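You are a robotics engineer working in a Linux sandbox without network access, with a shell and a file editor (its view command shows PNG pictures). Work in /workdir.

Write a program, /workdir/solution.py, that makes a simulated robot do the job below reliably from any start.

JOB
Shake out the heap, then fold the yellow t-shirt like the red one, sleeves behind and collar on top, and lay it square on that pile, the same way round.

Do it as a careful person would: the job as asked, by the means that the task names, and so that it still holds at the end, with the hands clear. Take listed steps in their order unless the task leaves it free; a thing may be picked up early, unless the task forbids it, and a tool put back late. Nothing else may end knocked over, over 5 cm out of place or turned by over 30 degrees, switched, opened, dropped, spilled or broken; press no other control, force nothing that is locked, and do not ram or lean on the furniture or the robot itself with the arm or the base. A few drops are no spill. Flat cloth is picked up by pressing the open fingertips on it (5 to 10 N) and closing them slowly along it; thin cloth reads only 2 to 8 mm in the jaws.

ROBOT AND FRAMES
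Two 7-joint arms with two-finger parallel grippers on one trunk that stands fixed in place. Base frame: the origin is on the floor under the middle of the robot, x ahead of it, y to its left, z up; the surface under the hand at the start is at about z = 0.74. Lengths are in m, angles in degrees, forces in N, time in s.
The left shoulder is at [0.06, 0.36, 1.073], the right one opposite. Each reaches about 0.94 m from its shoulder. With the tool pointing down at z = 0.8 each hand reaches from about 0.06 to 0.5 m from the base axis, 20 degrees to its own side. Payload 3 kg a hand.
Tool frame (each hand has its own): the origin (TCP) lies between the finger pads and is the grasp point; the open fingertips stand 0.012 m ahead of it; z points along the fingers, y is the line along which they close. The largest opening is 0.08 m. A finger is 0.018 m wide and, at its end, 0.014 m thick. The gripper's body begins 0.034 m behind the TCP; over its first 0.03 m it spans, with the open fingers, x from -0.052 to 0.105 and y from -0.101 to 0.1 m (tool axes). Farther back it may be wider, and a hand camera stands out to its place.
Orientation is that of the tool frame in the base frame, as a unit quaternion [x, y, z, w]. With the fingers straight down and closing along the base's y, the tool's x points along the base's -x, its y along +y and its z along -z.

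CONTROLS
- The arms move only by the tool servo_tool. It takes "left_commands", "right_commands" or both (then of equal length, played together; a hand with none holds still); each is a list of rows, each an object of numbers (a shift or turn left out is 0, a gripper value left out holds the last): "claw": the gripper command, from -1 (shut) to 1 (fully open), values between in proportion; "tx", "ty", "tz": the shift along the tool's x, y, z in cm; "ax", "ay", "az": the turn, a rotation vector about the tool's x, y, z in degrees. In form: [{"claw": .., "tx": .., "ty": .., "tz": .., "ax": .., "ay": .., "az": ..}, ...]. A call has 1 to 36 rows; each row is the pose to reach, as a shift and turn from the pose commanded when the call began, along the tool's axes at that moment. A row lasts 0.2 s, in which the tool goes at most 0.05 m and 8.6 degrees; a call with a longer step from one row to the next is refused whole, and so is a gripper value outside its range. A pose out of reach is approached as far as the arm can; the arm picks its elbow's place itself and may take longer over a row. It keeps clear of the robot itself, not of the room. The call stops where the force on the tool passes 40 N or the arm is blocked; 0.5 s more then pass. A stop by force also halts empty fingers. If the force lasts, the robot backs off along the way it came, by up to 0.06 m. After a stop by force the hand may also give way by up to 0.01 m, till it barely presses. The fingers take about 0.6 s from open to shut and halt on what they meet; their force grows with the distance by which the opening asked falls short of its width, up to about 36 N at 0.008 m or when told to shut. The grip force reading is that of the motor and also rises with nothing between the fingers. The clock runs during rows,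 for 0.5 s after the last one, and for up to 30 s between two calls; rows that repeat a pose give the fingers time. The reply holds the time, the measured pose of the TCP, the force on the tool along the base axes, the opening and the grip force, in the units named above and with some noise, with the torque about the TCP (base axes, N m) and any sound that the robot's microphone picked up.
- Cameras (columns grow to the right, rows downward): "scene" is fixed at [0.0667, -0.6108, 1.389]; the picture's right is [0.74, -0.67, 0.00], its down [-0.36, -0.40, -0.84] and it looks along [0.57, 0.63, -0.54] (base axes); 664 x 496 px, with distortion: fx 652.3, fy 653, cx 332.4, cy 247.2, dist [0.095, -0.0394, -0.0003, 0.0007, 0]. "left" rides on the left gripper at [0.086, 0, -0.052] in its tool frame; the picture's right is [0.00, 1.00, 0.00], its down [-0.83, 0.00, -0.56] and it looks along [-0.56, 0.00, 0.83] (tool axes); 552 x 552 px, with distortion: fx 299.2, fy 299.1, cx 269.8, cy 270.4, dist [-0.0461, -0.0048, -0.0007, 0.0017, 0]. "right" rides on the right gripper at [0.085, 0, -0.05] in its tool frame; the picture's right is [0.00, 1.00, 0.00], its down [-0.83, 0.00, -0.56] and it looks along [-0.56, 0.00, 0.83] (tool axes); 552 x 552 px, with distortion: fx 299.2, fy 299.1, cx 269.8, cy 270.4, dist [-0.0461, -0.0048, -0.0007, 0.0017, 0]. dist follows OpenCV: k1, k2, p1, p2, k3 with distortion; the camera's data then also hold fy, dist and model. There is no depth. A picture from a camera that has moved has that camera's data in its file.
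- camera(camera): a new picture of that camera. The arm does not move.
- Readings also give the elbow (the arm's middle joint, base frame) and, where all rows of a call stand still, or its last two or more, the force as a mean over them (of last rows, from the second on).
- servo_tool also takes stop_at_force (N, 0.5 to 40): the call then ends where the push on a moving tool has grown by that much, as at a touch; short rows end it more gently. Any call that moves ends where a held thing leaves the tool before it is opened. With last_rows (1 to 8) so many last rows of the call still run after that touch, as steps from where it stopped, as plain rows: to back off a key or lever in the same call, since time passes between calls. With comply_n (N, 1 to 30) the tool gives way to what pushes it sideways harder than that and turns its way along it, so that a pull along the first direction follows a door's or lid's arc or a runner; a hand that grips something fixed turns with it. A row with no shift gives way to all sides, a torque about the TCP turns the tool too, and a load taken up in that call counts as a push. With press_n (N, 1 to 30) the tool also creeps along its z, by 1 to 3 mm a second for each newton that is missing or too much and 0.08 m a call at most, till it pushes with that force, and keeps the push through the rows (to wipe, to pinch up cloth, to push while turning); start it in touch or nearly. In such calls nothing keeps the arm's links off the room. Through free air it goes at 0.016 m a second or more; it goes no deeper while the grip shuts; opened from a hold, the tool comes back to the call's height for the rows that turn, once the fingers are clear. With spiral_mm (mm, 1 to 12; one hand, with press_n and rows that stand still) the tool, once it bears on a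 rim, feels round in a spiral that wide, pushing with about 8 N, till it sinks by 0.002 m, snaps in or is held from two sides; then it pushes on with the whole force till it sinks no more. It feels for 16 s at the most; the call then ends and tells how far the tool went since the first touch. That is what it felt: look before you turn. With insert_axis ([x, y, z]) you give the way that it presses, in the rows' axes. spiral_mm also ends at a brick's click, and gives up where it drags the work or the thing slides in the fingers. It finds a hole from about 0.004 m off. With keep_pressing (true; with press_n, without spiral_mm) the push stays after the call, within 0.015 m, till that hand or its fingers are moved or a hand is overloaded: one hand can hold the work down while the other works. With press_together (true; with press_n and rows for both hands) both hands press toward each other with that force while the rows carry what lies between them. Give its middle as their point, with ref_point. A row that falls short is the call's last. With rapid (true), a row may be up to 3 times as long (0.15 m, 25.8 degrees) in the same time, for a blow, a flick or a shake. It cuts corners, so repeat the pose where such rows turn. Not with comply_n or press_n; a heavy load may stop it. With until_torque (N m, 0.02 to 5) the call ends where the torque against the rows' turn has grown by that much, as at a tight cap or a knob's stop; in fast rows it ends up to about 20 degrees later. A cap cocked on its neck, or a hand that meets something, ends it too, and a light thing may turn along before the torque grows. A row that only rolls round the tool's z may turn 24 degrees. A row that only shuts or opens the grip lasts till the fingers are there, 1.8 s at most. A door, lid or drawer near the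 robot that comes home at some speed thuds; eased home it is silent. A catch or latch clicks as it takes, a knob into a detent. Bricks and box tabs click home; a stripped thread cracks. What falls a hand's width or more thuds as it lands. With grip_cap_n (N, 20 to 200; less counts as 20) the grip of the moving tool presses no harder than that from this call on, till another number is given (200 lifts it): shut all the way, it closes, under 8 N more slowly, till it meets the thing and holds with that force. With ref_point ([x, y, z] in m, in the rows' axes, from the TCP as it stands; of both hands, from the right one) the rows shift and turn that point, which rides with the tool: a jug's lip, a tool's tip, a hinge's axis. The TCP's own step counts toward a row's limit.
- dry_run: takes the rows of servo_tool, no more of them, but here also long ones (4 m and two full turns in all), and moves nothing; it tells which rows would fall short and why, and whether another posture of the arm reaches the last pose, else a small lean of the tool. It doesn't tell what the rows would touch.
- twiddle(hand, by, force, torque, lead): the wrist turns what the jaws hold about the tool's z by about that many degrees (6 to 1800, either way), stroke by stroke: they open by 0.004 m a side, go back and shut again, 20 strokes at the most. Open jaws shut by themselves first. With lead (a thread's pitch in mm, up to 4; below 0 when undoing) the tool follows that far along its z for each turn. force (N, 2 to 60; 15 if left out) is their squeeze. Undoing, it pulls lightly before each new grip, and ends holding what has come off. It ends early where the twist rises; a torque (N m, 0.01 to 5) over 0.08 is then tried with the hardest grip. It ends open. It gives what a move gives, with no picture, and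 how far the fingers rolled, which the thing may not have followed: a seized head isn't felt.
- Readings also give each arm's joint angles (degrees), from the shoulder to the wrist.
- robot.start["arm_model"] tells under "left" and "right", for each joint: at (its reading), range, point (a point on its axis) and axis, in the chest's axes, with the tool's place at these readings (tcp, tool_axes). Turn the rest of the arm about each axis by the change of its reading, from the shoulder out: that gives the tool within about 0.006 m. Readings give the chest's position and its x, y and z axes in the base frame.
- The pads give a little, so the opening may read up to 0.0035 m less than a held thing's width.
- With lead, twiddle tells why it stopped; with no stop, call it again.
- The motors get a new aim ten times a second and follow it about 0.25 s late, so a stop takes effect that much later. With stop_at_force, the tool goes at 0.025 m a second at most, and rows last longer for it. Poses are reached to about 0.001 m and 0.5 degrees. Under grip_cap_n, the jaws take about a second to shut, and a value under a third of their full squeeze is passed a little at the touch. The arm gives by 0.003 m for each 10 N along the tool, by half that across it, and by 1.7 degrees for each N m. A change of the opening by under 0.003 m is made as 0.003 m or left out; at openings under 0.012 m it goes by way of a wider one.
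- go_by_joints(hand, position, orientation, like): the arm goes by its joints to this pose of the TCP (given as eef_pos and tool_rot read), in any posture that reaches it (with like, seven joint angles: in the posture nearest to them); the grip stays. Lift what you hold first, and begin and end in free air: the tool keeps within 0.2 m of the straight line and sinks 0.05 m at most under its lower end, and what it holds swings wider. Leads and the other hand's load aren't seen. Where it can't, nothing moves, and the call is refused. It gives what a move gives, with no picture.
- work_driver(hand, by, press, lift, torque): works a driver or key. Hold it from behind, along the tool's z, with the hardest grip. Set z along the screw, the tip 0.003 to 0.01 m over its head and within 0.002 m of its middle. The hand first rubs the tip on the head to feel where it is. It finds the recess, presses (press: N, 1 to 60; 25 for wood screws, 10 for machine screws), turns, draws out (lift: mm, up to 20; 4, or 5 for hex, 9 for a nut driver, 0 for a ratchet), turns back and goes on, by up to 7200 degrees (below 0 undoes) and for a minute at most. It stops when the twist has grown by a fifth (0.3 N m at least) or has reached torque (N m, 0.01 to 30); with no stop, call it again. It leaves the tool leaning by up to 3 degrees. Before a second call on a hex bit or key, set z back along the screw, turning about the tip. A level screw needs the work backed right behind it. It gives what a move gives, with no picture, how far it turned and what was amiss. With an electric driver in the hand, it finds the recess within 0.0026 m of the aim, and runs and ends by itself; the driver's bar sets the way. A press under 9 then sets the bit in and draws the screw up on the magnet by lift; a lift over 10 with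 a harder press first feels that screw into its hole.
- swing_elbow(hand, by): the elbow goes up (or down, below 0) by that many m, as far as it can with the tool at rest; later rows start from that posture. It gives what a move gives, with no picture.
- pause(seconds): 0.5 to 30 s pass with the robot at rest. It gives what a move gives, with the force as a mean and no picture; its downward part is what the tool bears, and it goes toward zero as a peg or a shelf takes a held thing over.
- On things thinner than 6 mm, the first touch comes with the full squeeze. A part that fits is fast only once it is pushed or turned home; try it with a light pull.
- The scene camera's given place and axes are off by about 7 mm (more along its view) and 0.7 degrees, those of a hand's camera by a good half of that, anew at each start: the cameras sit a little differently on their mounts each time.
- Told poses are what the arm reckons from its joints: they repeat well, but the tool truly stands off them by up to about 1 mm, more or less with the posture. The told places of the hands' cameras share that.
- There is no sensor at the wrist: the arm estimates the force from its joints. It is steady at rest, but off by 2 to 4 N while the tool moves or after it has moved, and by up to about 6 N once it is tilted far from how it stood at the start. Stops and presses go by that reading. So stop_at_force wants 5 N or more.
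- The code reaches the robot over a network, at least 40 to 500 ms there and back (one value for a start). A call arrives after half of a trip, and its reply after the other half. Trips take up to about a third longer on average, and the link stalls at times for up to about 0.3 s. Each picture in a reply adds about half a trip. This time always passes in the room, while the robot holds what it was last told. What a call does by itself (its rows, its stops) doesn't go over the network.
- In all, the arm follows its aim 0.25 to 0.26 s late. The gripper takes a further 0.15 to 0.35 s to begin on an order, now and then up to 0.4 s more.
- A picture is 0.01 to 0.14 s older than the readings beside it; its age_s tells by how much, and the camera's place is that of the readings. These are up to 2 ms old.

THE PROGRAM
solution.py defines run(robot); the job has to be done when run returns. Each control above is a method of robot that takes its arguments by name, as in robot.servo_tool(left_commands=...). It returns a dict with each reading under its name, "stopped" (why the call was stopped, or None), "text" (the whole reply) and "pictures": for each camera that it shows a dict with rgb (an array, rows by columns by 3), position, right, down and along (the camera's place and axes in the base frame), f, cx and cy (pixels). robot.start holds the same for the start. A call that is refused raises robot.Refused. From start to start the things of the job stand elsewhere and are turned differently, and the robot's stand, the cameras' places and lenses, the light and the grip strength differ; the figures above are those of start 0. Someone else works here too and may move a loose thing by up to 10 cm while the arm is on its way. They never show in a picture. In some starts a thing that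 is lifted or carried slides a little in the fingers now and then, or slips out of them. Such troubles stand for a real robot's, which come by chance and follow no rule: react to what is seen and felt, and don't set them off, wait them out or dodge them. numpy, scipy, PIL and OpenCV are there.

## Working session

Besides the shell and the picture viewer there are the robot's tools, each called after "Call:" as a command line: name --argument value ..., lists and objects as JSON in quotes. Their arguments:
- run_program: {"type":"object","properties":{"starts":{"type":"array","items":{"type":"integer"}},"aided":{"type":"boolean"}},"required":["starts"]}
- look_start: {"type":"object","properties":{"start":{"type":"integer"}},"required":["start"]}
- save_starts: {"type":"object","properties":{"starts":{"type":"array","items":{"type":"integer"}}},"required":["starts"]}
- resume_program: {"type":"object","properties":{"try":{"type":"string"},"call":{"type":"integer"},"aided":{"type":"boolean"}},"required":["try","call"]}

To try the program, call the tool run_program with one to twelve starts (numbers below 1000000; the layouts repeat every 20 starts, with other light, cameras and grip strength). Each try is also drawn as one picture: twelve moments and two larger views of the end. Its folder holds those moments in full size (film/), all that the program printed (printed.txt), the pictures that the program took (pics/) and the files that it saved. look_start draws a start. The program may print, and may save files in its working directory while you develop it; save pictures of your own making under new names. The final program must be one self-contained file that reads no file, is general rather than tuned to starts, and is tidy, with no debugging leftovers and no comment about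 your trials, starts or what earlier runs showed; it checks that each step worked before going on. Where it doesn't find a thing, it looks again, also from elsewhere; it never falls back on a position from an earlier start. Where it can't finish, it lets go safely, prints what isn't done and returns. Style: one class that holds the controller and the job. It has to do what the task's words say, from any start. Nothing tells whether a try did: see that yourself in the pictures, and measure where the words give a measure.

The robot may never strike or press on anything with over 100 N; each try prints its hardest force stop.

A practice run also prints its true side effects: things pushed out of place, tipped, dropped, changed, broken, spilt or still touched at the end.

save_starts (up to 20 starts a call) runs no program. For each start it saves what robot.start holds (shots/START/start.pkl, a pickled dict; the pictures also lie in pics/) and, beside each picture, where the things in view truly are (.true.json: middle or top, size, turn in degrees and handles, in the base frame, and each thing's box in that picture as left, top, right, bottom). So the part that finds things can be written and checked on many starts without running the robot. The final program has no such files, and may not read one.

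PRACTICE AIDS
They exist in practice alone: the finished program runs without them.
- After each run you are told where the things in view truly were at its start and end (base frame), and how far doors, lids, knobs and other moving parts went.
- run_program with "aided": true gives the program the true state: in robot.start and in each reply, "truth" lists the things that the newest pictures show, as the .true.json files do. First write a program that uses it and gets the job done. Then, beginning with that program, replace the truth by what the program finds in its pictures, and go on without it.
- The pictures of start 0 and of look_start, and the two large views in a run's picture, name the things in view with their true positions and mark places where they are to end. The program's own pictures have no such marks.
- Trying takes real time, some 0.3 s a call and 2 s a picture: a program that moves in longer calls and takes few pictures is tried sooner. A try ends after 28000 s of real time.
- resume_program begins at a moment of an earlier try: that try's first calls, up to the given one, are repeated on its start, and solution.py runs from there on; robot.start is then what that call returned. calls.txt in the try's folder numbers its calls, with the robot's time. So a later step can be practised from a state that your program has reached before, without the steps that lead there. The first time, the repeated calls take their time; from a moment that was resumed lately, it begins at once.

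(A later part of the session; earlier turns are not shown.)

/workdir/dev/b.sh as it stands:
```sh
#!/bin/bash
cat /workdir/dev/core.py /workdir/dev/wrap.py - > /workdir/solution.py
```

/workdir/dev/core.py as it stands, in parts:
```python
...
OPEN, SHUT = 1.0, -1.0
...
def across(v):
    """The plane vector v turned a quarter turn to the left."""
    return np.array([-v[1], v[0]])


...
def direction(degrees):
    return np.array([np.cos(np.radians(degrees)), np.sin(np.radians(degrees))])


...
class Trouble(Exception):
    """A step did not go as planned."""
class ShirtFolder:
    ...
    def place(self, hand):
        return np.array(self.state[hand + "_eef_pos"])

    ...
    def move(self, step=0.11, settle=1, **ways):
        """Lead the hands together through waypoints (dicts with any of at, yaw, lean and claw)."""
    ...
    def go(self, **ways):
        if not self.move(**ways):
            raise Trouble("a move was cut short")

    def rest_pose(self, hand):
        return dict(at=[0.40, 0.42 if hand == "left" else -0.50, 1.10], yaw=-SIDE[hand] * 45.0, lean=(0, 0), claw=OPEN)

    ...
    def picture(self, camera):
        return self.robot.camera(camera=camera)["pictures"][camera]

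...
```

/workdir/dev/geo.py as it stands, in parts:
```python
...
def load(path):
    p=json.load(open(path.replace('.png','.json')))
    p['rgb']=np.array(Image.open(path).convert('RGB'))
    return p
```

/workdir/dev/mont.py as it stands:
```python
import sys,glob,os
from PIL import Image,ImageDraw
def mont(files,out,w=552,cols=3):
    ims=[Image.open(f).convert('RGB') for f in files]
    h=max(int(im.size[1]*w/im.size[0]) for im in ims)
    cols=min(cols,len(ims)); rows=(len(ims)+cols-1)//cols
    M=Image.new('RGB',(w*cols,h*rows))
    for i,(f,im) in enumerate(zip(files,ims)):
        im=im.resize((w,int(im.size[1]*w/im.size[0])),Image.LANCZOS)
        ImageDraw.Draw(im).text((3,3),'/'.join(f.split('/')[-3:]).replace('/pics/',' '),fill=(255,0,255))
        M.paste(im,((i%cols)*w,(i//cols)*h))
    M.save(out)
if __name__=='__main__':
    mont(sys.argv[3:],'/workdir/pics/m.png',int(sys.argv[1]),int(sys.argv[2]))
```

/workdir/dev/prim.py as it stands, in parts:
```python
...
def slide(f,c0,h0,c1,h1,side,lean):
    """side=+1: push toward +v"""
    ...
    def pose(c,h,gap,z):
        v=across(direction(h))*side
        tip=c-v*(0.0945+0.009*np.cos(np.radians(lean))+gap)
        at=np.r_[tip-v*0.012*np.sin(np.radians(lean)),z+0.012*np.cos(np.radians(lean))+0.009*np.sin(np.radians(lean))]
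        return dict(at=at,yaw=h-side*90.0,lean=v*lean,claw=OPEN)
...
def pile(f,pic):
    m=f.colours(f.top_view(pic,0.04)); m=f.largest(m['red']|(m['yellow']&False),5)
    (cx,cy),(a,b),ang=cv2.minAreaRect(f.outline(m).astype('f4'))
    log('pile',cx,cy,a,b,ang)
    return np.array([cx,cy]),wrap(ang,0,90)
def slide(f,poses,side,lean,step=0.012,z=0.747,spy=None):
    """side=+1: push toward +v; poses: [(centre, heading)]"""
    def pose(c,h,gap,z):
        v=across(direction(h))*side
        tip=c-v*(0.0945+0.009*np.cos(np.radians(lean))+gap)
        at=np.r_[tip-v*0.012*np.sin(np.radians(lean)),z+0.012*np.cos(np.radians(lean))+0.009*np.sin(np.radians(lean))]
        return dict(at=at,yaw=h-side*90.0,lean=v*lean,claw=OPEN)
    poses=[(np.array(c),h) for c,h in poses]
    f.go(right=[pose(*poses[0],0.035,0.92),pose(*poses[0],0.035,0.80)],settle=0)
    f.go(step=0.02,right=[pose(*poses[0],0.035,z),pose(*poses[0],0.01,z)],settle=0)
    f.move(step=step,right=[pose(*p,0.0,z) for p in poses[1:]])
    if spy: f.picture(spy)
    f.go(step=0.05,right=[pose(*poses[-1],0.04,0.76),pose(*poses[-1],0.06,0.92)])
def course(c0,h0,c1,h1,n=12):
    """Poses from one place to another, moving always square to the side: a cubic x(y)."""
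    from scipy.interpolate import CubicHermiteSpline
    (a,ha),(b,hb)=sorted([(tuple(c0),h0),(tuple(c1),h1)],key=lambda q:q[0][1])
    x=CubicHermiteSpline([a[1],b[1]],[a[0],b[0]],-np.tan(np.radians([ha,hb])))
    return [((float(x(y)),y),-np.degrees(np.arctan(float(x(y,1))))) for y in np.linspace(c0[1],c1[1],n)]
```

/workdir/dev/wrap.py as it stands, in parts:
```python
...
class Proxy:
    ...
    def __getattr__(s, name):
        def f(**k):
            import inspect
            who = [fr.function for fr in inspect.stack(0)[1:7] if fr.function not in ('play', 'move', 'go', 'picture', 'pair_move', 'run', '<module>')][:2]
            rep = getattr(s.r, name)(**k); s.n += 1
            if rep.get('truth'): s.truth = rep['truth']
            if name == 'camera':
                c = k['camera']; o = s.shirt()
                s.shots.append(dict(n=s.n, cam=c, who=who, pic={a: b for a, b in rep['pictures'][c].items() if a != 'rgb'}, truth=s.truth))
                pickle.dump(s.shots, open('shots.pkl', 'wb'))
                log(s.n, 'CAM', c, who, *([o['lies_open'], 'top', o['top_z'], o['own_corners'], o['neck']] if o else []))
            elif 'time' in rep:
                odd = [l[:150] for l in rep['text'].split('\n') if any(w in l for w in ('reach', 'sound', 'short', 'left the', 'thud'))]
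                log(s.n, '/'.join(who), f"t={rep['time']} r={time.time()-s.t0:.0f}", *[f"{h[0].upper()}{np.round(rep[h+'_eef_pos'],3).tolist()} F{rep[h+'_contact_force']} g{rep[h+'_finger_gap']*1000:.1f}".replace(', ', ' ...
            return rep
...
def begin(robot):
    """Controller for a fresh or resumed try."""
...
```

```bash
cd /workdir; cat runs/016_start0/log.txt | cut -c1-300; python dev/mont.py 552 4 $(ls runs/016_start0/pics/*.png | grep -v '/000_') $(ls runs/016_start0/film/* | tail -2)
```

```text
1 slide t=107.5 r=5 R[0.476,-0.605,0.814] F[-1.1,0.0,-0.1] g79.6 
2 slide t=109.1 r=7 R[0.477,-0.58,0.762] F[-0.7,-0.9,-0.9] g79.6 
3 slide/_run_code t=115.0 r=21 R[0.407,-0.148,0.761] F[-1.3,-0.2,0.4] g79.6 
4 slide t=116.9 r=25 R[0.408,-0.209,0.934] F[-1.9,-0.1,-1.2] g79.6 
5 overview t=118.7 r=28 L[0.401,0.421,1.1] F[-0.2,1.5,-0.1] g79.6 R[0.521,-0.099,1.229] F[0.9,-0.3,0.0] g79.6 
6 CAM right ['overview', '_run_code'] 0.29 top 0.782 [[0.768, 0.017, 0.752], [0.747, -0.071, 0.749], [0.673, -0.088, 0.757], [0.675, 0.012, 0.755]] [0.778, -0.041, 0.744]
pile 0.40778350830078125 -0.04723712056875229 0.20524266362190247 0.16973382234573364 2.602567434310913
7 edge_pinch t=121.0 r=40 L[0.578,0.028,0.778] F[-0.4,0.7,-0.6] g35.7 R[0.578,-0.12,0.777] F[-1.3,-0.3,-0.4] g36.3 
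8 edge_pinch/_run_code t=124.8 r=109 L[0.593,0.024,0.761] F[-4.5,-0.5,7.2] g7.6 R[0.594,-0.116,0.761] F[-5.3,0.2,8.6] g7.8 
9 _run_code t=126.3 r=139 L[0.574,0.024,0.843] F[-0.5,1.4,-1.3] g4.7 R[0.574,-0.116,0.843] F[-0.7,-0.3,-0.1] g7.0 
10 CAM left ['_run_code', '_run_module_as_main'] 0.24 top 0.845 [[0.727, 0.012, 0.751], [0.705, -0.073, 0.748], [0.635, -0.088, 0.764], [0.634, 0.013, 0.76]] [0.732, -0.044, 0.748]
11 _run_code t=128.5 r=194 L[0.42,0.026,0.847] F[-2.0,1.4,-1.5] g4.7 R[0.427,-0.119,0.847] F[-0.2,-0.1,-0.2] g7.0 
12 CAM left ['_run_code', '_run_module_as_main'] 0.25 top 0.851 [[0.584, 0.018, 0.752], [0.568, -0.07, 0.749], [0.508, -0.09, 0.798], [0.503, 0.016, 0.795]] [0.59, -0.038, 0.746]
13 _run_code t=130.3 r=229 L[0.318,0.022,0.809] F[0.3,0.9,1.2] g4.9 R[0.324,-0.123,0.809] F[-0.4,0.4,1.1] g7.0 
14 CAM left ['_run_code', '_run_module_as_main'] 0.29 top 0.819 [[0.509, 0.028, 0.788], [0.492, -0.075, 0.79], [0.414, -0.091, 0.798], [0.409, 0.013, 0.793]] [0.509, -0.037, 0.789]
15 _run_code t=132.1 r=256 L[0.346,0.024,0.928] F[-0.9,2.0,-0.5] g39.9 R[0.354,-0.123,0.928] F[0.0,0.2,-1.4] g40.1 
16 _run_code t=134.6 r=261 L[0.449,0.349,0.97] F[-0.5,0.3,-2.0] g39.9 R[0.499,-0.047,1.1] F[0.5,-1.5,-0.2] g80.0 
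17 CAM right ['_run_code', '_run_module_as_main'] 0.3 top 0.817 [[0.509, 0.029, 0.788], [0.492, -0.075, 0.79], [0.414, -0.091, 0.797], [0.409, 0.012, 0.794]] [0.51, -0.037, 0.789]
18 slide t=136.8 r=265 R[0.402,0.096,0.814] F[1.6,0.5,-0.6] g80.0 
19 slide t=138.3 r=270 R[0.403,0.072,0.762] F[0.8,-0.5,-0.6] g80.0 
20 slide/_run_code t=140.1 r=298 R[0.396,0.018,0.766] F[1.8,-0.8,1.5] g80.0 stopped in row 6 (right hand): the force on the tool passed its limit at 40 N (the reading
21 CAM left ['slide', '_run_code'] 0.3 top 0.817 [[0.506, -0.003, 0.787], [0.498, -0.107, 0.79], [0.421, -0.13, 0.797], [0.407, -0.028, 0.794]] [0.512, -0.068, 0.79]
22 slide t=141.2 r=319 R[0.414,-0.037,0.77] F[1.6,0.6,-0.6] g80.0 stopped in row 3 (right hand): the force on the tool passed its limit at 40 N (the reading
```

View /workdir/pics/m.png

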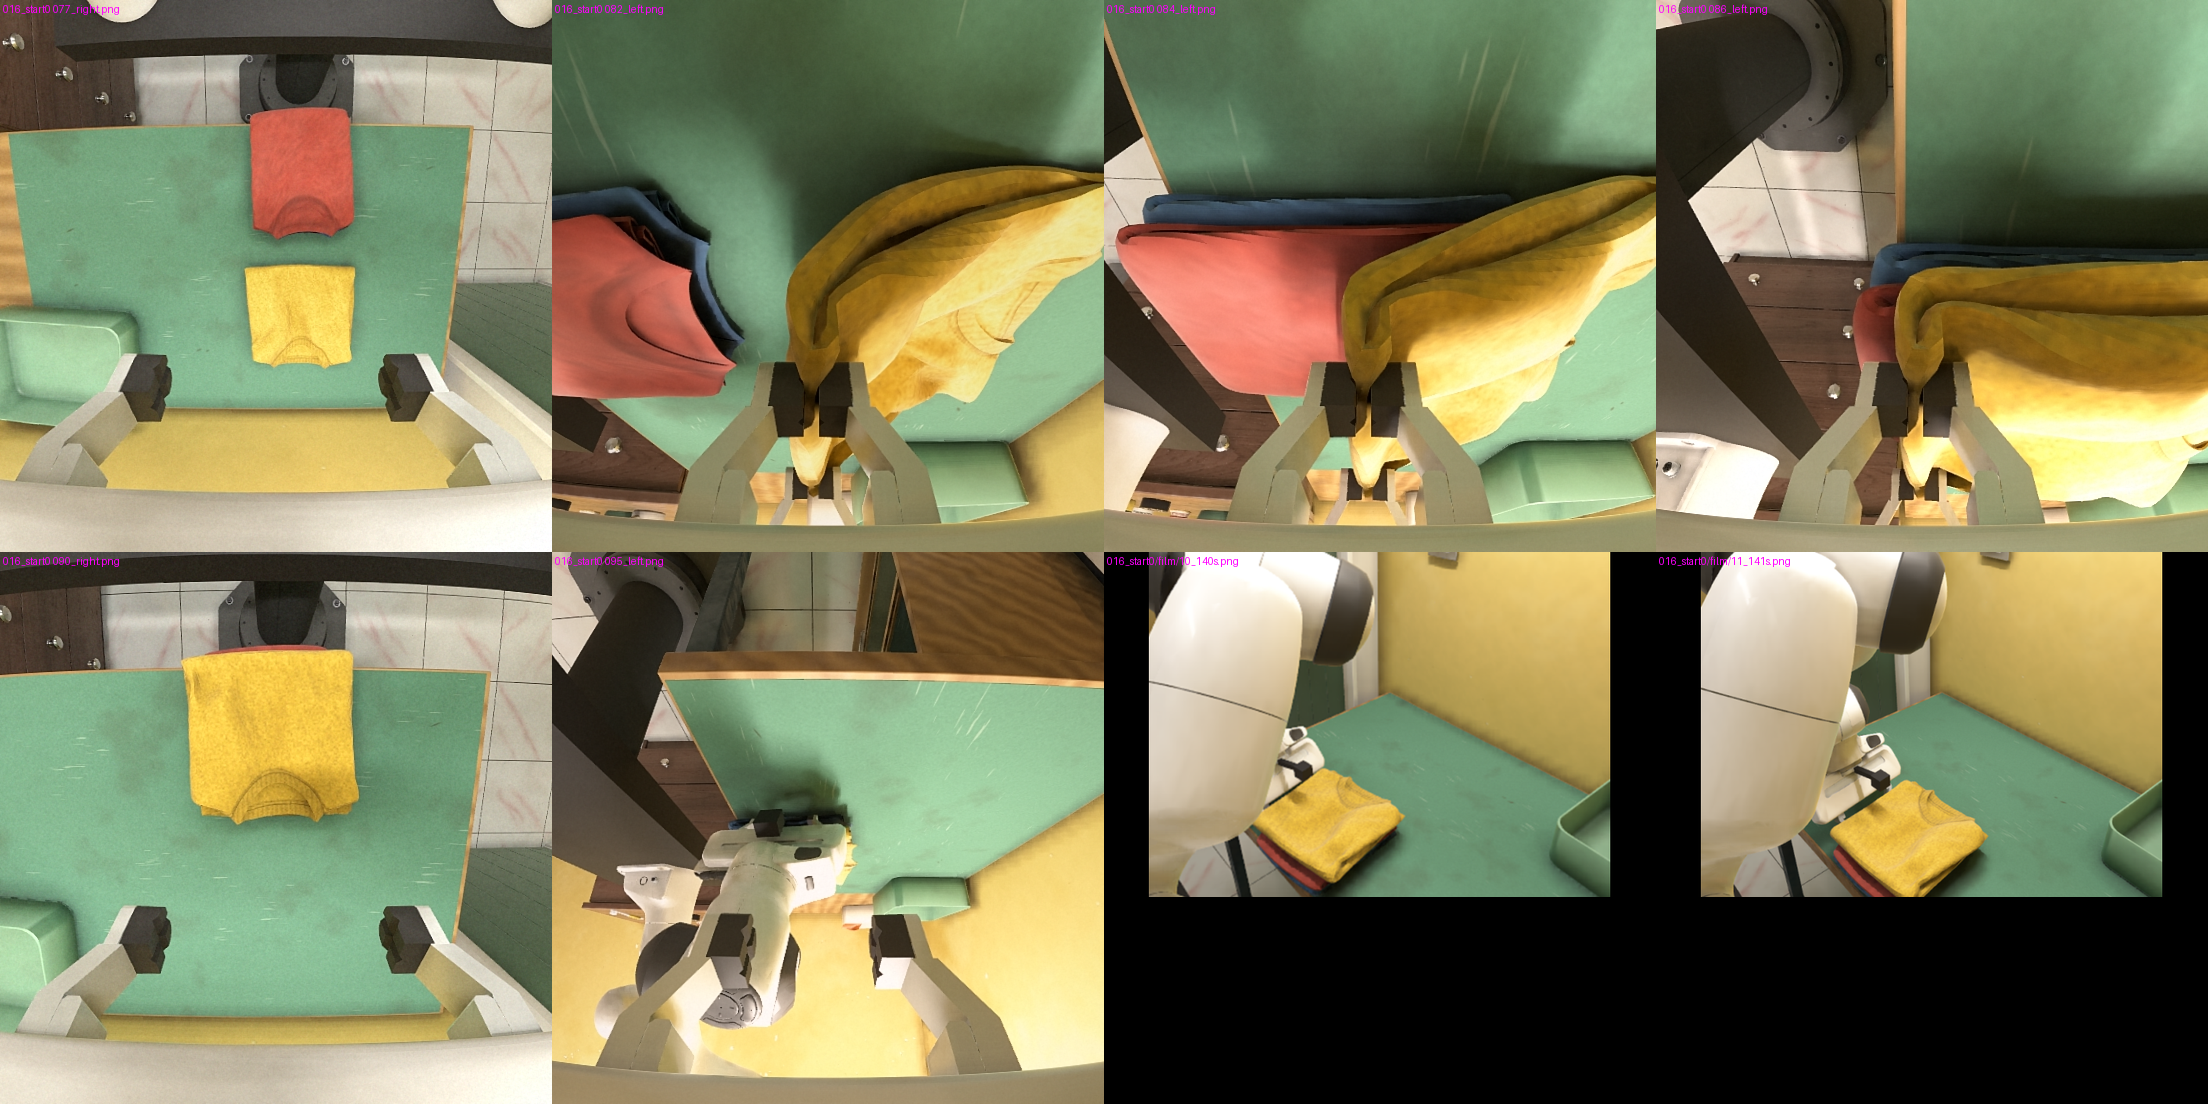

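```bash
cd /workdir
sed -i "s/(rep\['stopped'\] or '')\[:90\]/(rep['stopped'] or '')[:330]/" dev/wrap.py
cat > dev/exp.py <<'E'
def run(robot):
    px,f=begin(robot)
    try:
        C0=np.array([0.486,-0.464]); C=np.array([0.408,-0.047]); H=2.6
        f.picture('right')
        slide(f,course(C,H,C0,-5),-1,33,step=0.014,z=0.7428,spy='left')
        f.go(left=f.rest_pose('left'),right=dict(at=[0.50,-0.46,1.10],yaw=0,lean=(-22,0),claw=OPEN))
        f.picture('right')
    except Trouble as e: print('trouble',e)
E
python - <<'E'
s=open('/workdir/dev/prim.py').read()
s=s.replace("    f.move(step=step,right=[pose(*p,0.0,z) for p in poses[1:]])\n    if spy: f.picture(spy)\n","    ok=f.move(step=step,right=[pose(*p,0.0,z) for p in poses[1:]])\n    if spy: f.picture(spy)\n    if not ok: raise Trouble('push')\n")
open('/workdir/dev/prim.py','w').write(s)
E
cat dev/prim.py dev/exp.py | dev/b.sh; python dev/mock.py 0; sed -n 63,66p runs/016_start0/calls.txt
```

```text
time 15.499999999999982 worst stretch 0.5917884673279533 closest 0.10840356919870023
63 132.1 s servo_tool
64 134.6 s servo_tool
65 134.6 s camera
66 136.8 s servo_tool
```

Call:
resume_program --try "016_start0" --call 64 --aided true

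```text
start 0: the program ran to its end; ended at 144 s after 5 calls; force stops 1, the hardest at 40 N; side effects: tee pile was pushed out of place; child tee is still touched; picture: runs/017_start0/film.png
truly, at the start (base frame, m): yellow t-shirt middle [0.53, -0.13, 0.772], its own corners (two of the hem, then the upper outer ends) [[0.451, -0.135, 0.741], [0.523, -0.126, 0.741], [0.58, -0.229, 0.741], [0.475, -0.054, 0.741]], the middle of its top edge [0.614, -0.152, 0.745], 20% lying open; folded red t-shirt middle [0.483, -0.464, 0.771], turned -95.0 degrees; folded blue t-shirt middle [0.493, -0.466, 0.75], turned -98.0 degrees; green washing tub middle [0.77, -0.53, 0.782], turned -93.0 degrees
truly, at the end (base frame, m): yellow t-shirt middle [0.465, -0.315, 0.793], its own corners (two of the hem, then the upper outer ends) [[0.555, -0.225, 0.787], [0.555, -0.329, 0.79], [0.48, -0.358, 0.797], [0.458, -0.257, 0.794]], the middle of its top edge [0.566, -0.289, 0.79], 30% lying open; folded blue t-shirt middle [0.471, -0.308, 0.75], turned -79.0 degrees; blue job board middle [0.72, -0.176, 0.504], turned -90.0 degrees
trouble push
```

```bash
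cd /workdir; cat runs/017_start0/log.txt | cut -c1-500; python dev/mont.py 700 3 $(ls runs/017_start0/pics/*.png | grep -v '/000_') $(ls runs/017_start0/film/* | tail -1)
```

```text
1 CAM right ['_run_code', '_run_module_as_main'] 0.3 top 0.817 [[0.509, 0.029, 0.788], [0.492, -0.075, 0.79], [0.414, -0.091, 0.797], [0.409, 0.012, 0.794]] [0.51, -0.037, 0.789]
2 slide t=136.9 r=5 R[0.402,0.097,0.814] F[1.7,-1.0,-0.8] g80.0 
3 slide t=138.5 r=7 R[0.403,0.07,0.758] F[1.8,-0.5,-1.0] g80.0 
4 slide/_run_code t=143.8 r=111 R[0.445,-0.212,0.76] F[1.0,0.2,-1.1] g80.0 stopped in row 24 (right hand): the force on the tool passed its limit at 40 N (the readings are from after the stop); the commanded pose is now the measured one
5 CAM left ['slide', '_run_code'] 0.3 top 0.817 [[0.555, -0.225, 0.787], [0.555, -0.329, 0.79], [0.48, -0.358, 0.797], [0.458, -0.257, 0.794]] [0.566, -0.289, 0.79]
```

View /workdir/pics/m.png

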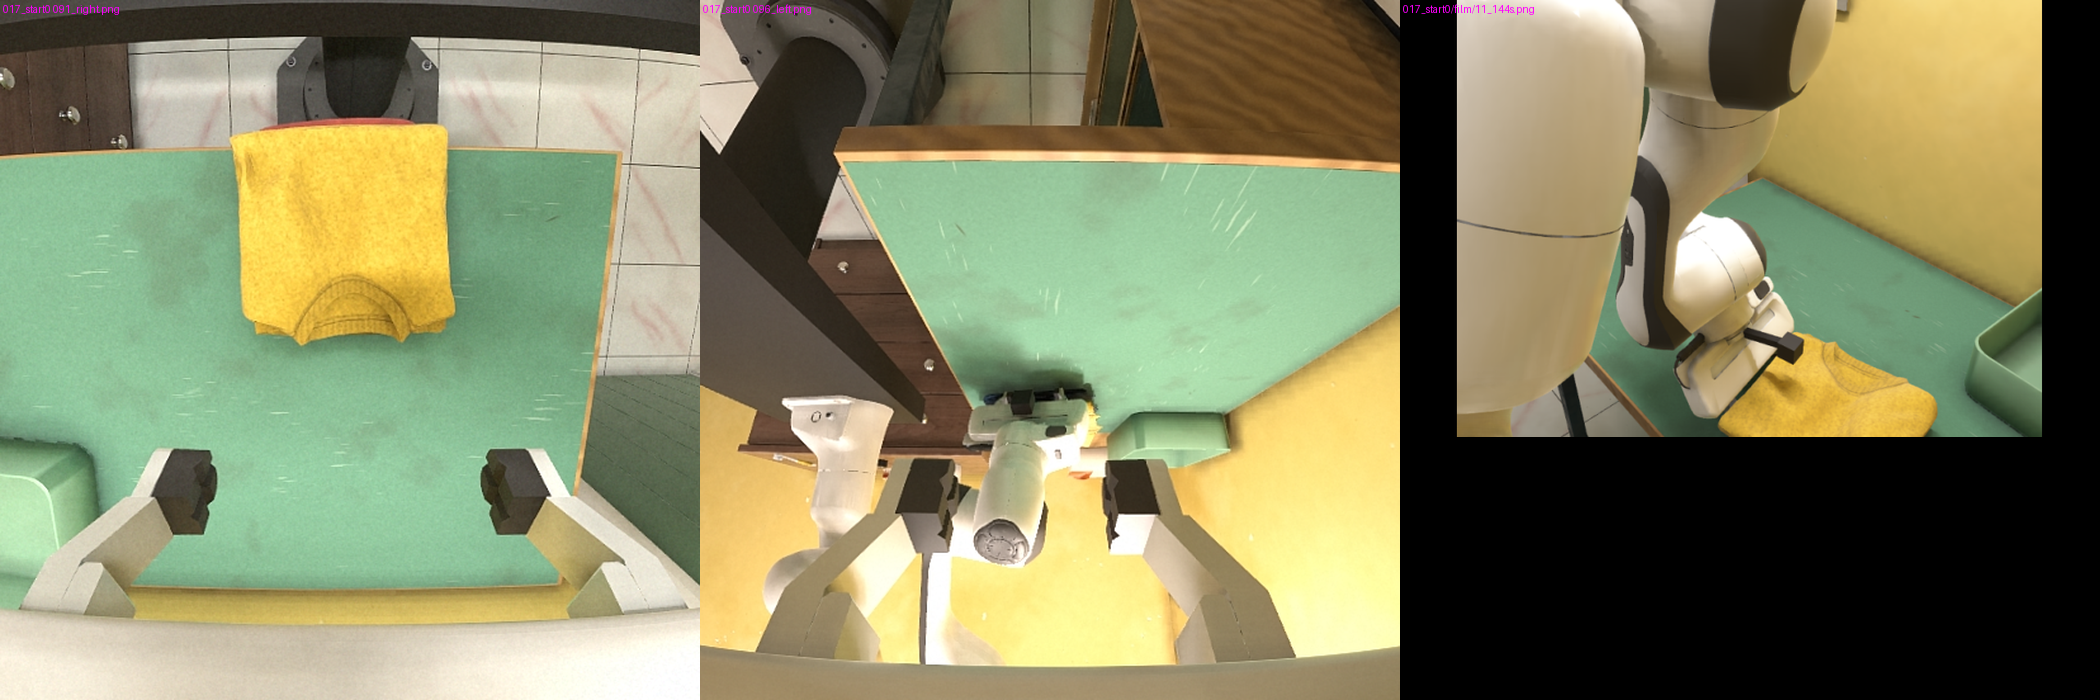

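```bash
cd /workdir; cat > dev/exp.py <<'E'
def push(f,C,H,dist,side,lean,z,rise,step,limit):
    v=across(direction(H))*side
    def pose(s,z):
        tip=C+v*(s-0.0945-0.009*np.cos(np.radians(lean)))
        return dict(at=np.r_[tip-v*0.012*np.sin(np.radians(lean)),z+0.012*np.cos(np.radians(lean))+0.009*np.sin(np.radians(lean))],yaw=H-side*90.0,lean=v*lean,claw=OPEN)
    f.go(right=[pose(-0.035,0.92),pose(-0.035,0.80)],settle=0)
    f.go(step=0.02,right=[pose(-0.035,z),pose(-0.02,z)],settle=0)
    stops=[]
    for k in range(6):
        opt=dict(stop_at_force=limit) if limit else {}
        if f.move(step=step,right=pose(dist,z+rise),**opt): break
        stops.append(round(float((f.place('right')[:2]-C)@v+0.105),3))
    f.go(step=0.05,right=[pose(dist-0.04,0.76),pose(dist-0.06,0.92)])
    return stops
def run(robot):
    px,f=begin(robot); out=[]
    C=np.array([o for o in px.truth if 'red' in o['name']][0]['centre'][:2])
    f.go(left=f.rest_pose('left'))
    try:
      for lean,z,rise,step,limit in [(33,0.743,0,0.005,8),(33,0.743,0.006,0.005,8),(15,0.745,0,0.005,8),(15,0.743,0.006,0.005,8),(33,0.743,0.006,0.014,0),(33,0.743,0,0.014,0)]:
        r=[]
        for side in (1,-1):
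            f.go(right=dict(at=[C[0],C[1],1.10],yaw=0,lean=(-22,0)))
            C,H=pile(f,f.picture('right'))
            r.append(push(f,C,H,0.13,side,lean,z,rise,step,limit))
        print(lean,z,rise,step,limit,r)
    except Trouble as e: print('trouble',e)
E
cat dev/prim.py dev/exp.py | dev/b.sh; python dev/mock.py 0 /workdir/runs/007_start0/pics/002_right.png
```

```text
Traceback (most recent call last):
  File "/workdir/dev/mock.py", line 50, in <module>
    m=Mock(int(sys.argv[1]) if len(sys.argv)>1 else 3,sys.argv[2] if len(sys.argv)>2 else None); ns['run'](m); print('time',m.t,'worst stretch',m.worst,'closest',m.close)
                                                                                                 ~~~~~~~~~^^^
  File "solution.py", line 435, in run
    C=np.array([o for o in px.truth if 'red' in o['name']][0]['centre'][:2])
                           ^^^^^^^^
TypeError: 'NoneType' object is not iterable
```

Call:
run_program --starts '[3,8,15,19]' --aided true

```text
start 3: the program ran to its end; ended at 171 s after 94 calls; force stops 12, the hardest at 40 N; side effects: none; picture: runs/018_start3/film.png
truly, at the start (base frame, m): yellow t-shirt middle [0.48, -0.131, 0.772], its own corners (two of the hem, then the upper outer ends) [[0.401, -0.135, 0.741], [0.473, -0.126, 0.741], [0.53, -0.229, 0.741], [0.425, -0.054, 0.741]], the middle of its top edge [0.564, -0.152, 0.745], 20% lying open; folded red t-shirt middle [0.417, -0.557, 0.771], turned -100.0 degrees; folded blue t-shirt middle [0.426, -0.559, 0.75], turned -103.0 degrees; green washing tub middle [0.727, -0.562, 0.782], turned -89.0 degrees
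truly, at the end (base frame, m): yellow t-shirt middle [0.48, -0.131, 0.772], its own corners (two of the hem, then the upper outer ends) [[0.401, -0.135, 0.741], [0.473, -0.126, 0.741], [0.53, -0.229, 0.741], [0.425, -0.054, 0.741]], the middle of its top edge [0.564, -0.152, 0.745], 20% lying open; folded red t-shirt middle [0.424, -0.598, 0.771], turned -93.0 degrees; folded blue t-shirt middle [0.438, -0.596, 0.75], turned -93.0 degrees; green washing tub middle [0.727, -0.562, 0.782], turned -89.0 degrees
33 0.743 0 0.005 8 [[], []]
33 0.743 0.006 0.005 8 [[0.024, 0.032, 0.046, 0.058, 0.073, 0.084], [0.014, 0.021, 0.035, 0.044, 0.056, 0.064]]
15 0.745 0 0.005 8 [[], []]
15 0.743 0.006 0.005 8 [[], [0.126]]
33 0.743 0.006 0.014 0 [[0.04, 0.062, 0.098, 0.113, 0.118], [0.068, 0.078, 0.096, 0.105, 0.115, 0.118]]
33 0.743 0 0.014 0 [[], []]

start 8: the program ran to its end; ended at 192 s after 100 calls; force stops 9, the hardest at 40 N; side effects: tee pile was pushed out of place; picture: runs/018_start8/film.png
truly, at the start (base frame, m): yellow t-shirt middle [0.474, -0.199, 0.772], its own corners (two of the hem, then the upper outer ends) [[0.553, -0.194, 0.741], [0.481, -0.204, 0.741], [0.425, -0.101, 0.741], [0.529, -0.276, 0.741]], the middle of its top edge [0.39, -0.177, 0.745], 20% lying open; folded red t-shirt middle [0.414, -0.604, 0.771], turned -79.0 degrees; folded blue t-shirt middle [0.425, -0.592, 0.75], turned -82.0 degrees; green washing tub middle [0.722, -0.561, 0.782], turned -89.0 degrees
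truly, at the end (base frame, m): yellow t-shirt middle [0.474, -0.199, 0.771], its own corners (two of the hem, then the upper outer ends) [[0.553, -0.194, 0.741], [0.481, -0.204, 0.741], [0.425, -0.101, 0.741], [0.529, -0.276, 0.741]], the middle of its top edge [0.39, -0.177, 0.745], 20% lying open; folded red t-shirt middle [0.385, -0.549, 0.771], turned -81.0 degrees; folded blue t-shirt middle [0.399, -0.537, 0.75], turned -81.0 degrees
33 0.743 0 0.005 8 [[0.042], [0.017, 0.11, 0.116]]
33 0.743 0.006 0.005 8 [[0.013, 0.02, 0.051, 0.071, 0.091, 0.103], [0.014, 0.026, 0.036, 0.045, 0.051, 0.058]]
15 0.745 0 0.005 8 [[0.023, 0.12], [0.052]]
15 0.743 0.006 0.005 8 [[0.053], [0.051]]
33 0.743 0.006 0.014 0 [[0.041, 0.082], [0.029, 0.035, 0.043, 0.063, 0.087, 0.108]]
33 0.743 0 0.014 0 [[], [0.098]]

start 15: the program ran to its end; ended at 132 s after 70 calls; force stops 3, the hardest at 40 N; side effects: none; picture: runs/018_start15/film.png
truly, at the start (base frame, m): yellow t-shirt middle [0.474, -0.199, 0.772], its own corners (two of the hem, then the upper outer ends) [[0.553, -0.194, 0.741], [0.481, -0.204, 0.741], [0.425, -0.101, 0.741], [0.529, -0.276, 0.741]], the middle of its top edge [0.39, -0.177, 0.745], 20% lying open; folded red t-shirt middle [0.451, -0.628, 0.771], turned -89.0 degrees; folded blue t-shirt middle [0.461, -0.624, 0.75], turned -91.0 degrees
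truly, at the end (base frame, m): yellow t-shirt middle [0.474, -0.199, 0.772], its own corners (two of the hem, then the upper outer ends) [[0.553, -0.194, 0.741], [0.481, -0.204, 0.741], [0.425, -0.101, 0.741], [0.529, -0.276, 0.741]], the middle of its top edge [0.39, -0.177, 0.745], 20% lying open; folded red t-shirt middle [0.451, -0.672, 0.771], turned -93.0 degrees; folded blue t-shirt middle [0.459, -0.673, 0.75], turned -93.0 degrees; white tub middle [0.62, -0.923, 0.777], turned -75.0 degrees; green washing tub middle [0.727, -0.6, 0.782], turned -87.0 degrees
33 0.743 0 0.005 8 [[0.012, 0.03], [0.021, 0.055, 0.063, 0.126, 0.125]]
33 0.743 0.006 0.005 8 [[0.017, 0.027, 0.045, 0.059, 0.068, 0.08], [0.012, 0.022, 0.037, 0.05, 0.078, 0.092]]
15 0.745 0 0.005 8 [[], []]
15 0.743 0.006 0.005 8 [[], []]
trouble a move was cut short

start 19: the program ran to its end; ended at 195 s after 98 calls; force stops 10, the hardest at 40 N; side effects: none; picture: runs/018_start19/film.png
truly, at the start (base frame, m): yellow t-shirt middle [0.524, -0.199, 0.772], its own corners (two of the hem, then the upper outer ends) [[0.603, -0.194, 0.741], [0.531, -0.204, 0.741], [0.475, -0.101, 0.741], [0.579, -0.276, 0.741]], the middle of its top edge [0.44, -0.177, 0.745], 20% lying open; light switch rocker middle [0.883, 0.05, 1.193], turned to 7.0 degrees (shut -7.0, open 7.0); folded red t-shirt middle [0.482, -0.622, 0.771], turned -74.0 degrees; folded blue t-shirt middle [0.491, -0.61, 0.75], turned -77.0 degrees
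truly, at the end (base frame, m): yellow t-shirt middle [0.524, -0.199, 0.772], its own corners (two of the hem, then the upper outer ends) [[0.603, -0.194, 0.741], [0.531, -0.204, 0.741], [0.475, -0.101, 0.741], [0.579, -0.276, 0.741]], the middle of its top edge [0.44, -0.177, 0.745], 20% lying open; folded red t-shirt middle [0.474, -0.586, 0.771], turned -73.0 degrees; folded blue t-shirt middle [0.483, -0.578, 0.75], turned -73.0 degrees
truly, parts that move: light switch rocker turns from -7 (shut) to 7 (open) degrees: 7 at the start, 7 to 7 on the way, 7 at the end
33 0.743 0 0.005 8 [[], [0.022, 0.024, 0.028, 0.105]]
33 0.743 0.006 0.005 8 [[0.017, 0.037, 0.053, 0.069, 0.084, 0.093], [0.016, 0.021, 0.038, 0.052, 0.074, 0.081]]
15 0.745 0 0.005 8 [[0.07], [0.033]]
15 0.743 0.006 0.005 8 [[], [0.035, 0.086]]
33 0.743 0.006 0.014 0 [[0.044, 0.092], [0.027, 0.046, 0.056, 0.064, 0.075, 0.087]]
33 0.743 0 0.014 0 [[], []]
```

```bash
cd /workdir; python - <<'E'
s=open('/workdir/dev/exp.py').read()
a=s.index("      for lean,z"); b=s.index("        r=[]")
s=s[:a]+'''      for lean in (33,15):
        f.go(right=[dict(at=[0.55,-0.36,0.9],yaw=90,lean=(0,-lean),claw=OPEN),dict(at=[0.55,-0.36,0.80]),dict(at=[0.55,-0.36,0.768])])
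        f.move(step=0.001,right=dict(at=[0.55,-0.36,0.745]),stop_at_force=6)
        print('touch',lean,f.place('right')[2],f.state['right_contact_force'],'model',0.74+0.012*np.cos(np.radians(lean))+0.009*np.sin(np.radians(lean)))
        f.go(right=dict(at=[0.55,-0.36,0.9]))
      for lean,z,rise,step,limit in [(33,0.7415,0,0.005,8),(33,0.7455,-0.004,0.005,8),(27,0.742,0,0.005,8),(33,0.7455,0,0.005,8)]:
'''+s[b:]
open('/workdir/dev/exp.py','w').write(s)
E
cat dev/prim.py dev/exp.py | dev/b.sh; grep -v CAM runs/018_start15/log.txt | tail -2 | cut -c1-400
```

```text
69 push t=131.1 r=283 R[0.437,-0.817,0.816] F[-0.8,-0.2,-1.0] g79.9 
70 push t=132.2 r=286 R[0.438,-0.816,0.794] F[-0.9,0.5,1.2] g79.9 stopped in row 3 (right hand): the force on the tool passed its limit at 40 N (the readings are from after the stop); the commanded pose is now the measured one
```

Call:
run_program --starts '[8,15,19]' --aided true

```text
start 8: the program ran to its end; ended at 155 s after 78 calls; force stops 1, the hardest at 40 N; side effects: tee pile was pushed out of place; picture: runs/019_start8/film.png
truly, at the start (base frame, m): yellow t-shirt middle [0.474, -0.199, 0.772], its own corners (two of the hem, then the upper outer ends) [[0.553, -0.194, 0.741], [0.481, -0.204, 0.741], [0.425, -0.101, 0.741], [0.529, -0.276, 0.741]], the middle of its top edge [0.39, -0.177, 0.745], 20% lying open; folded red t-shirt middle [0.414, -0.604, 0.771], turned -79.0 degrees; folded blue t-shirt middle [0.425, -0.592, 0.75], turned -82.0 degrees; green washing tub middle [0.722, -0.561, 0.782], turned -89.0 degrees
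truly, at the end (base frame, m): yellow t-shirt middle [0.474, -0.199, 0.772], its own corners (two of the hem, then the upper outer ends) [[0.553, -0.194, 0.741], [0.481, -0.204, 0.741], [0.425, -0.101, 0.741], [0.529, -0.276, 0.741]], the middle of its top edge [0.39, -0.177, 0.745], 20% lying open; folded red t-shirt middle [0.394, -0.533, 0.771], turned -76.0 degrees; folded blue t-shirt middle [0.405, -0.511, 0.75], turned -75.0 degrees; green washing tub middle [0.722, -0.561, 0.782], turned -89.0 degrees
touch 33 0.755 [-0.4, 0.0, 3.6] model 0.7549657981304804
touch 15 0.7541 [-0.3, 0.1, 0.5] model 0.7539204813213916
33 0.7415 0 0.005 8 [[], [0.014, 0.019, 0.029]]
33 0.7455 -0.004 0.005 8 [[0.012, 0.033, 0.058, 0.075], [0.005, 0.009, 0.027, 0.033, 0.041, 0.046]]
27 0.742 0 0.005 8 [[], [0.056]]
33 0.7455 0 0.005 8 [[0.035, 0.047, 0.059, 0.071, 0.085, 0.102], [0.011, 0.014, 0.03, 0.045, 0.057, 0.062]]

start 15: the program ran to its end; ended at 144 s after 79 calls; force stops 0; side effects: none; picture: runs/019_start15/film.png
truly, at the start (base frame, m): yellow t-shirt middle [0.474, -0.199, 0.772], its own corners (two of the hem, then the upper outer ends) [[0.553, -0.194, 0.741], [0.481, -0.204, 0.741], [0.425, -0.101, 0.741], [0.529, -0.276, 0.741]], the middle of its top edge [0.39, -0.177, 0.745], 20% lying open; folded red t-shirt middle [0.451, -0.628, 0.771], turned -89.0 degrees; folded blue t-shirt middle [0.461, -0.624, 0.75], turned -91.0 degrees
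truly, at the end (base frame, m): yellow t-shirt middle [0.474, -0.199, 0.772], its own corners (two of the hem, then the upper outer ends) [[0.553, -0.194, 0.741], [0.481, -0.204, 0.741], [0.425, -0.101, 0.741], [0.529, -0.276, 0.741]], the middle of its top edge [0.39, -0.177, 0.745], 20% lying open; folded red t-shirt middle [0.448, -0.624, 0.771], turned -93.0 degrees; folded blue t-shirt middle [0.463, -0.614, 0.75], turned -93.0 degrees; green washing tub middle [0.727, -0.6, 0.782], turned -87.0 degrees
touch 33 0.7551 [0.7, 0.0, 0.4] model 0.7549657981304804
touch 15 0.7542 [1.4, 0.2, -1.9] model 0.7539204813213916
33 0.7415 0 0.005 8 [[0.053, 0.1], []]
33 0.7455 -0.004 0.005 8 [[0.011, 0.035, 0.047, 0.061, 0.101], [-0.002, 0.001, 0.01, 0.019, 0.025, 0.032]]
27 0.742 0 0.005 8 [[], [0.114, 0.125]]
33 0.7455 0 0.005 8 [[0.004, 0.009, 0.026, 0.034, 0.056, 0.065], [0.017, 0.028, 0.039, 0.045, 0.058, 0.065]]

start 19: the program ran to its end; ended at 160 s after 77 calls; force stops 1, the hardest at 40 N; side effects: none; picture: runs/019_start19/film.png
truly, at the start (base frame, m): yellow t-shirt middle [0.524, -0.199, 0.772], its own corners (two of the hem, then the upper outer ends) [[0.603, -0.194, 0.741], [0.531, -0.204, 0.741], [0.475, -0.101, 0.741], [0.579, -0.276, 0.741]], the middle of its top edge [0.44, -0.177, 0.745], 20% lying open; light switch rocker middle [0.883, 0.05, 1.193], turned to 7.0 degrees (shut -7.0, open 7.0); folded red t-shirt middle [0.482, -0.622, 0.771], turned -74.0 degrees; folded blue t-shirt middle [0.491, -0.61, 0.75], turned -77.0 degrees
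truly, at the end (base frame, m): yellow t-shirt middle [0.524, -0.199, 0.772], its own corners (two of the hem, then the upper outer ends) [[0.603, -0.194, 0.741], [0.531, -0.204, 0.741], [0.475, -0.101, 0.741], [0.579, -0.276, 0.741]], the middle of its top edge [0.44, -0.177, 0.745], 20% lying open; folded red t-shirt middle [0.469, -0.588, 0.771], turned -66.0 degrees; folded blue t-shirt middle [0.48, -0.587, 0.75], turned -67.0 degrees; green washing tub middle [0.762, -0.658, 0.782], turned -89.0 degrees
truly, parts that move: light switch rocker turns from -7 (shut) to 7 (open) degrees: 7 at the start, 7 to 7 on the way, 7 at the end
touch 33 0.7554 [-0.4, 1.3, 1.4] model 0.7549657981304804
touch 15 0.7543 [1.2, 1.5, 0.4] model 0.7539204813213916
33 0.7415 0 0.005 8 [[], [0.001]]
33 0.7455 -0.004 0.005 8 [[0.012, 0.036, 0.048], [-0.0, 0.001, 0.008, 0.011, 0.016, 0.026]]
27 0.742 0 0.005 8 [[0.062], [0.002, 0.112]]
33 0.7455 0 0.005 8 [[0.033, 0.051, 0.059, 0.073, 0.08, 0.088], [0.005, 0.009, 0.014, 0.025, 0.043, 0.087]]
```

```bash
cd /workdir
ls runs/005_start0 runs/005_start0/pics/*.png | head -30; python - <<'E'
import pickle
s=pickle.load(open('/workdir/runs/007_start4/shots.pkl','rb'))
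print([(x['n'],x['cam']) for x in s])
E
ls runs/007_start4/pics/*.png
```

```text
runs/005_start0/pics/000_left.png
runs/005_start0/pics/000_right.png
runs/005_start0/pics/000_scene.png
runs/005_start0/pics/011_left.png

runs/005_start0:
calls.txt
film
film.png
log.txt
pics
printed.txt
shots.pkl
solution.py
[(2, 'right'), (4, 'right'), (13, 'right'), (22, 'right'), (31, 'right'), (40, 'right')]
runs/007_start4/pics/000_left.png
runs/007_start4/pics/000_right.png
runs/007_start4/pics/000_scene.png
runs/007_start4/pics/002_right.png
runs/007_start4/pics/004_right.png
runs/007_start4/pics/016_right.png
runs/007_start4/pics/029_right.png
runs/007_start4/pics/042_right.png
runs/007_start4/pics/054_right.png
```

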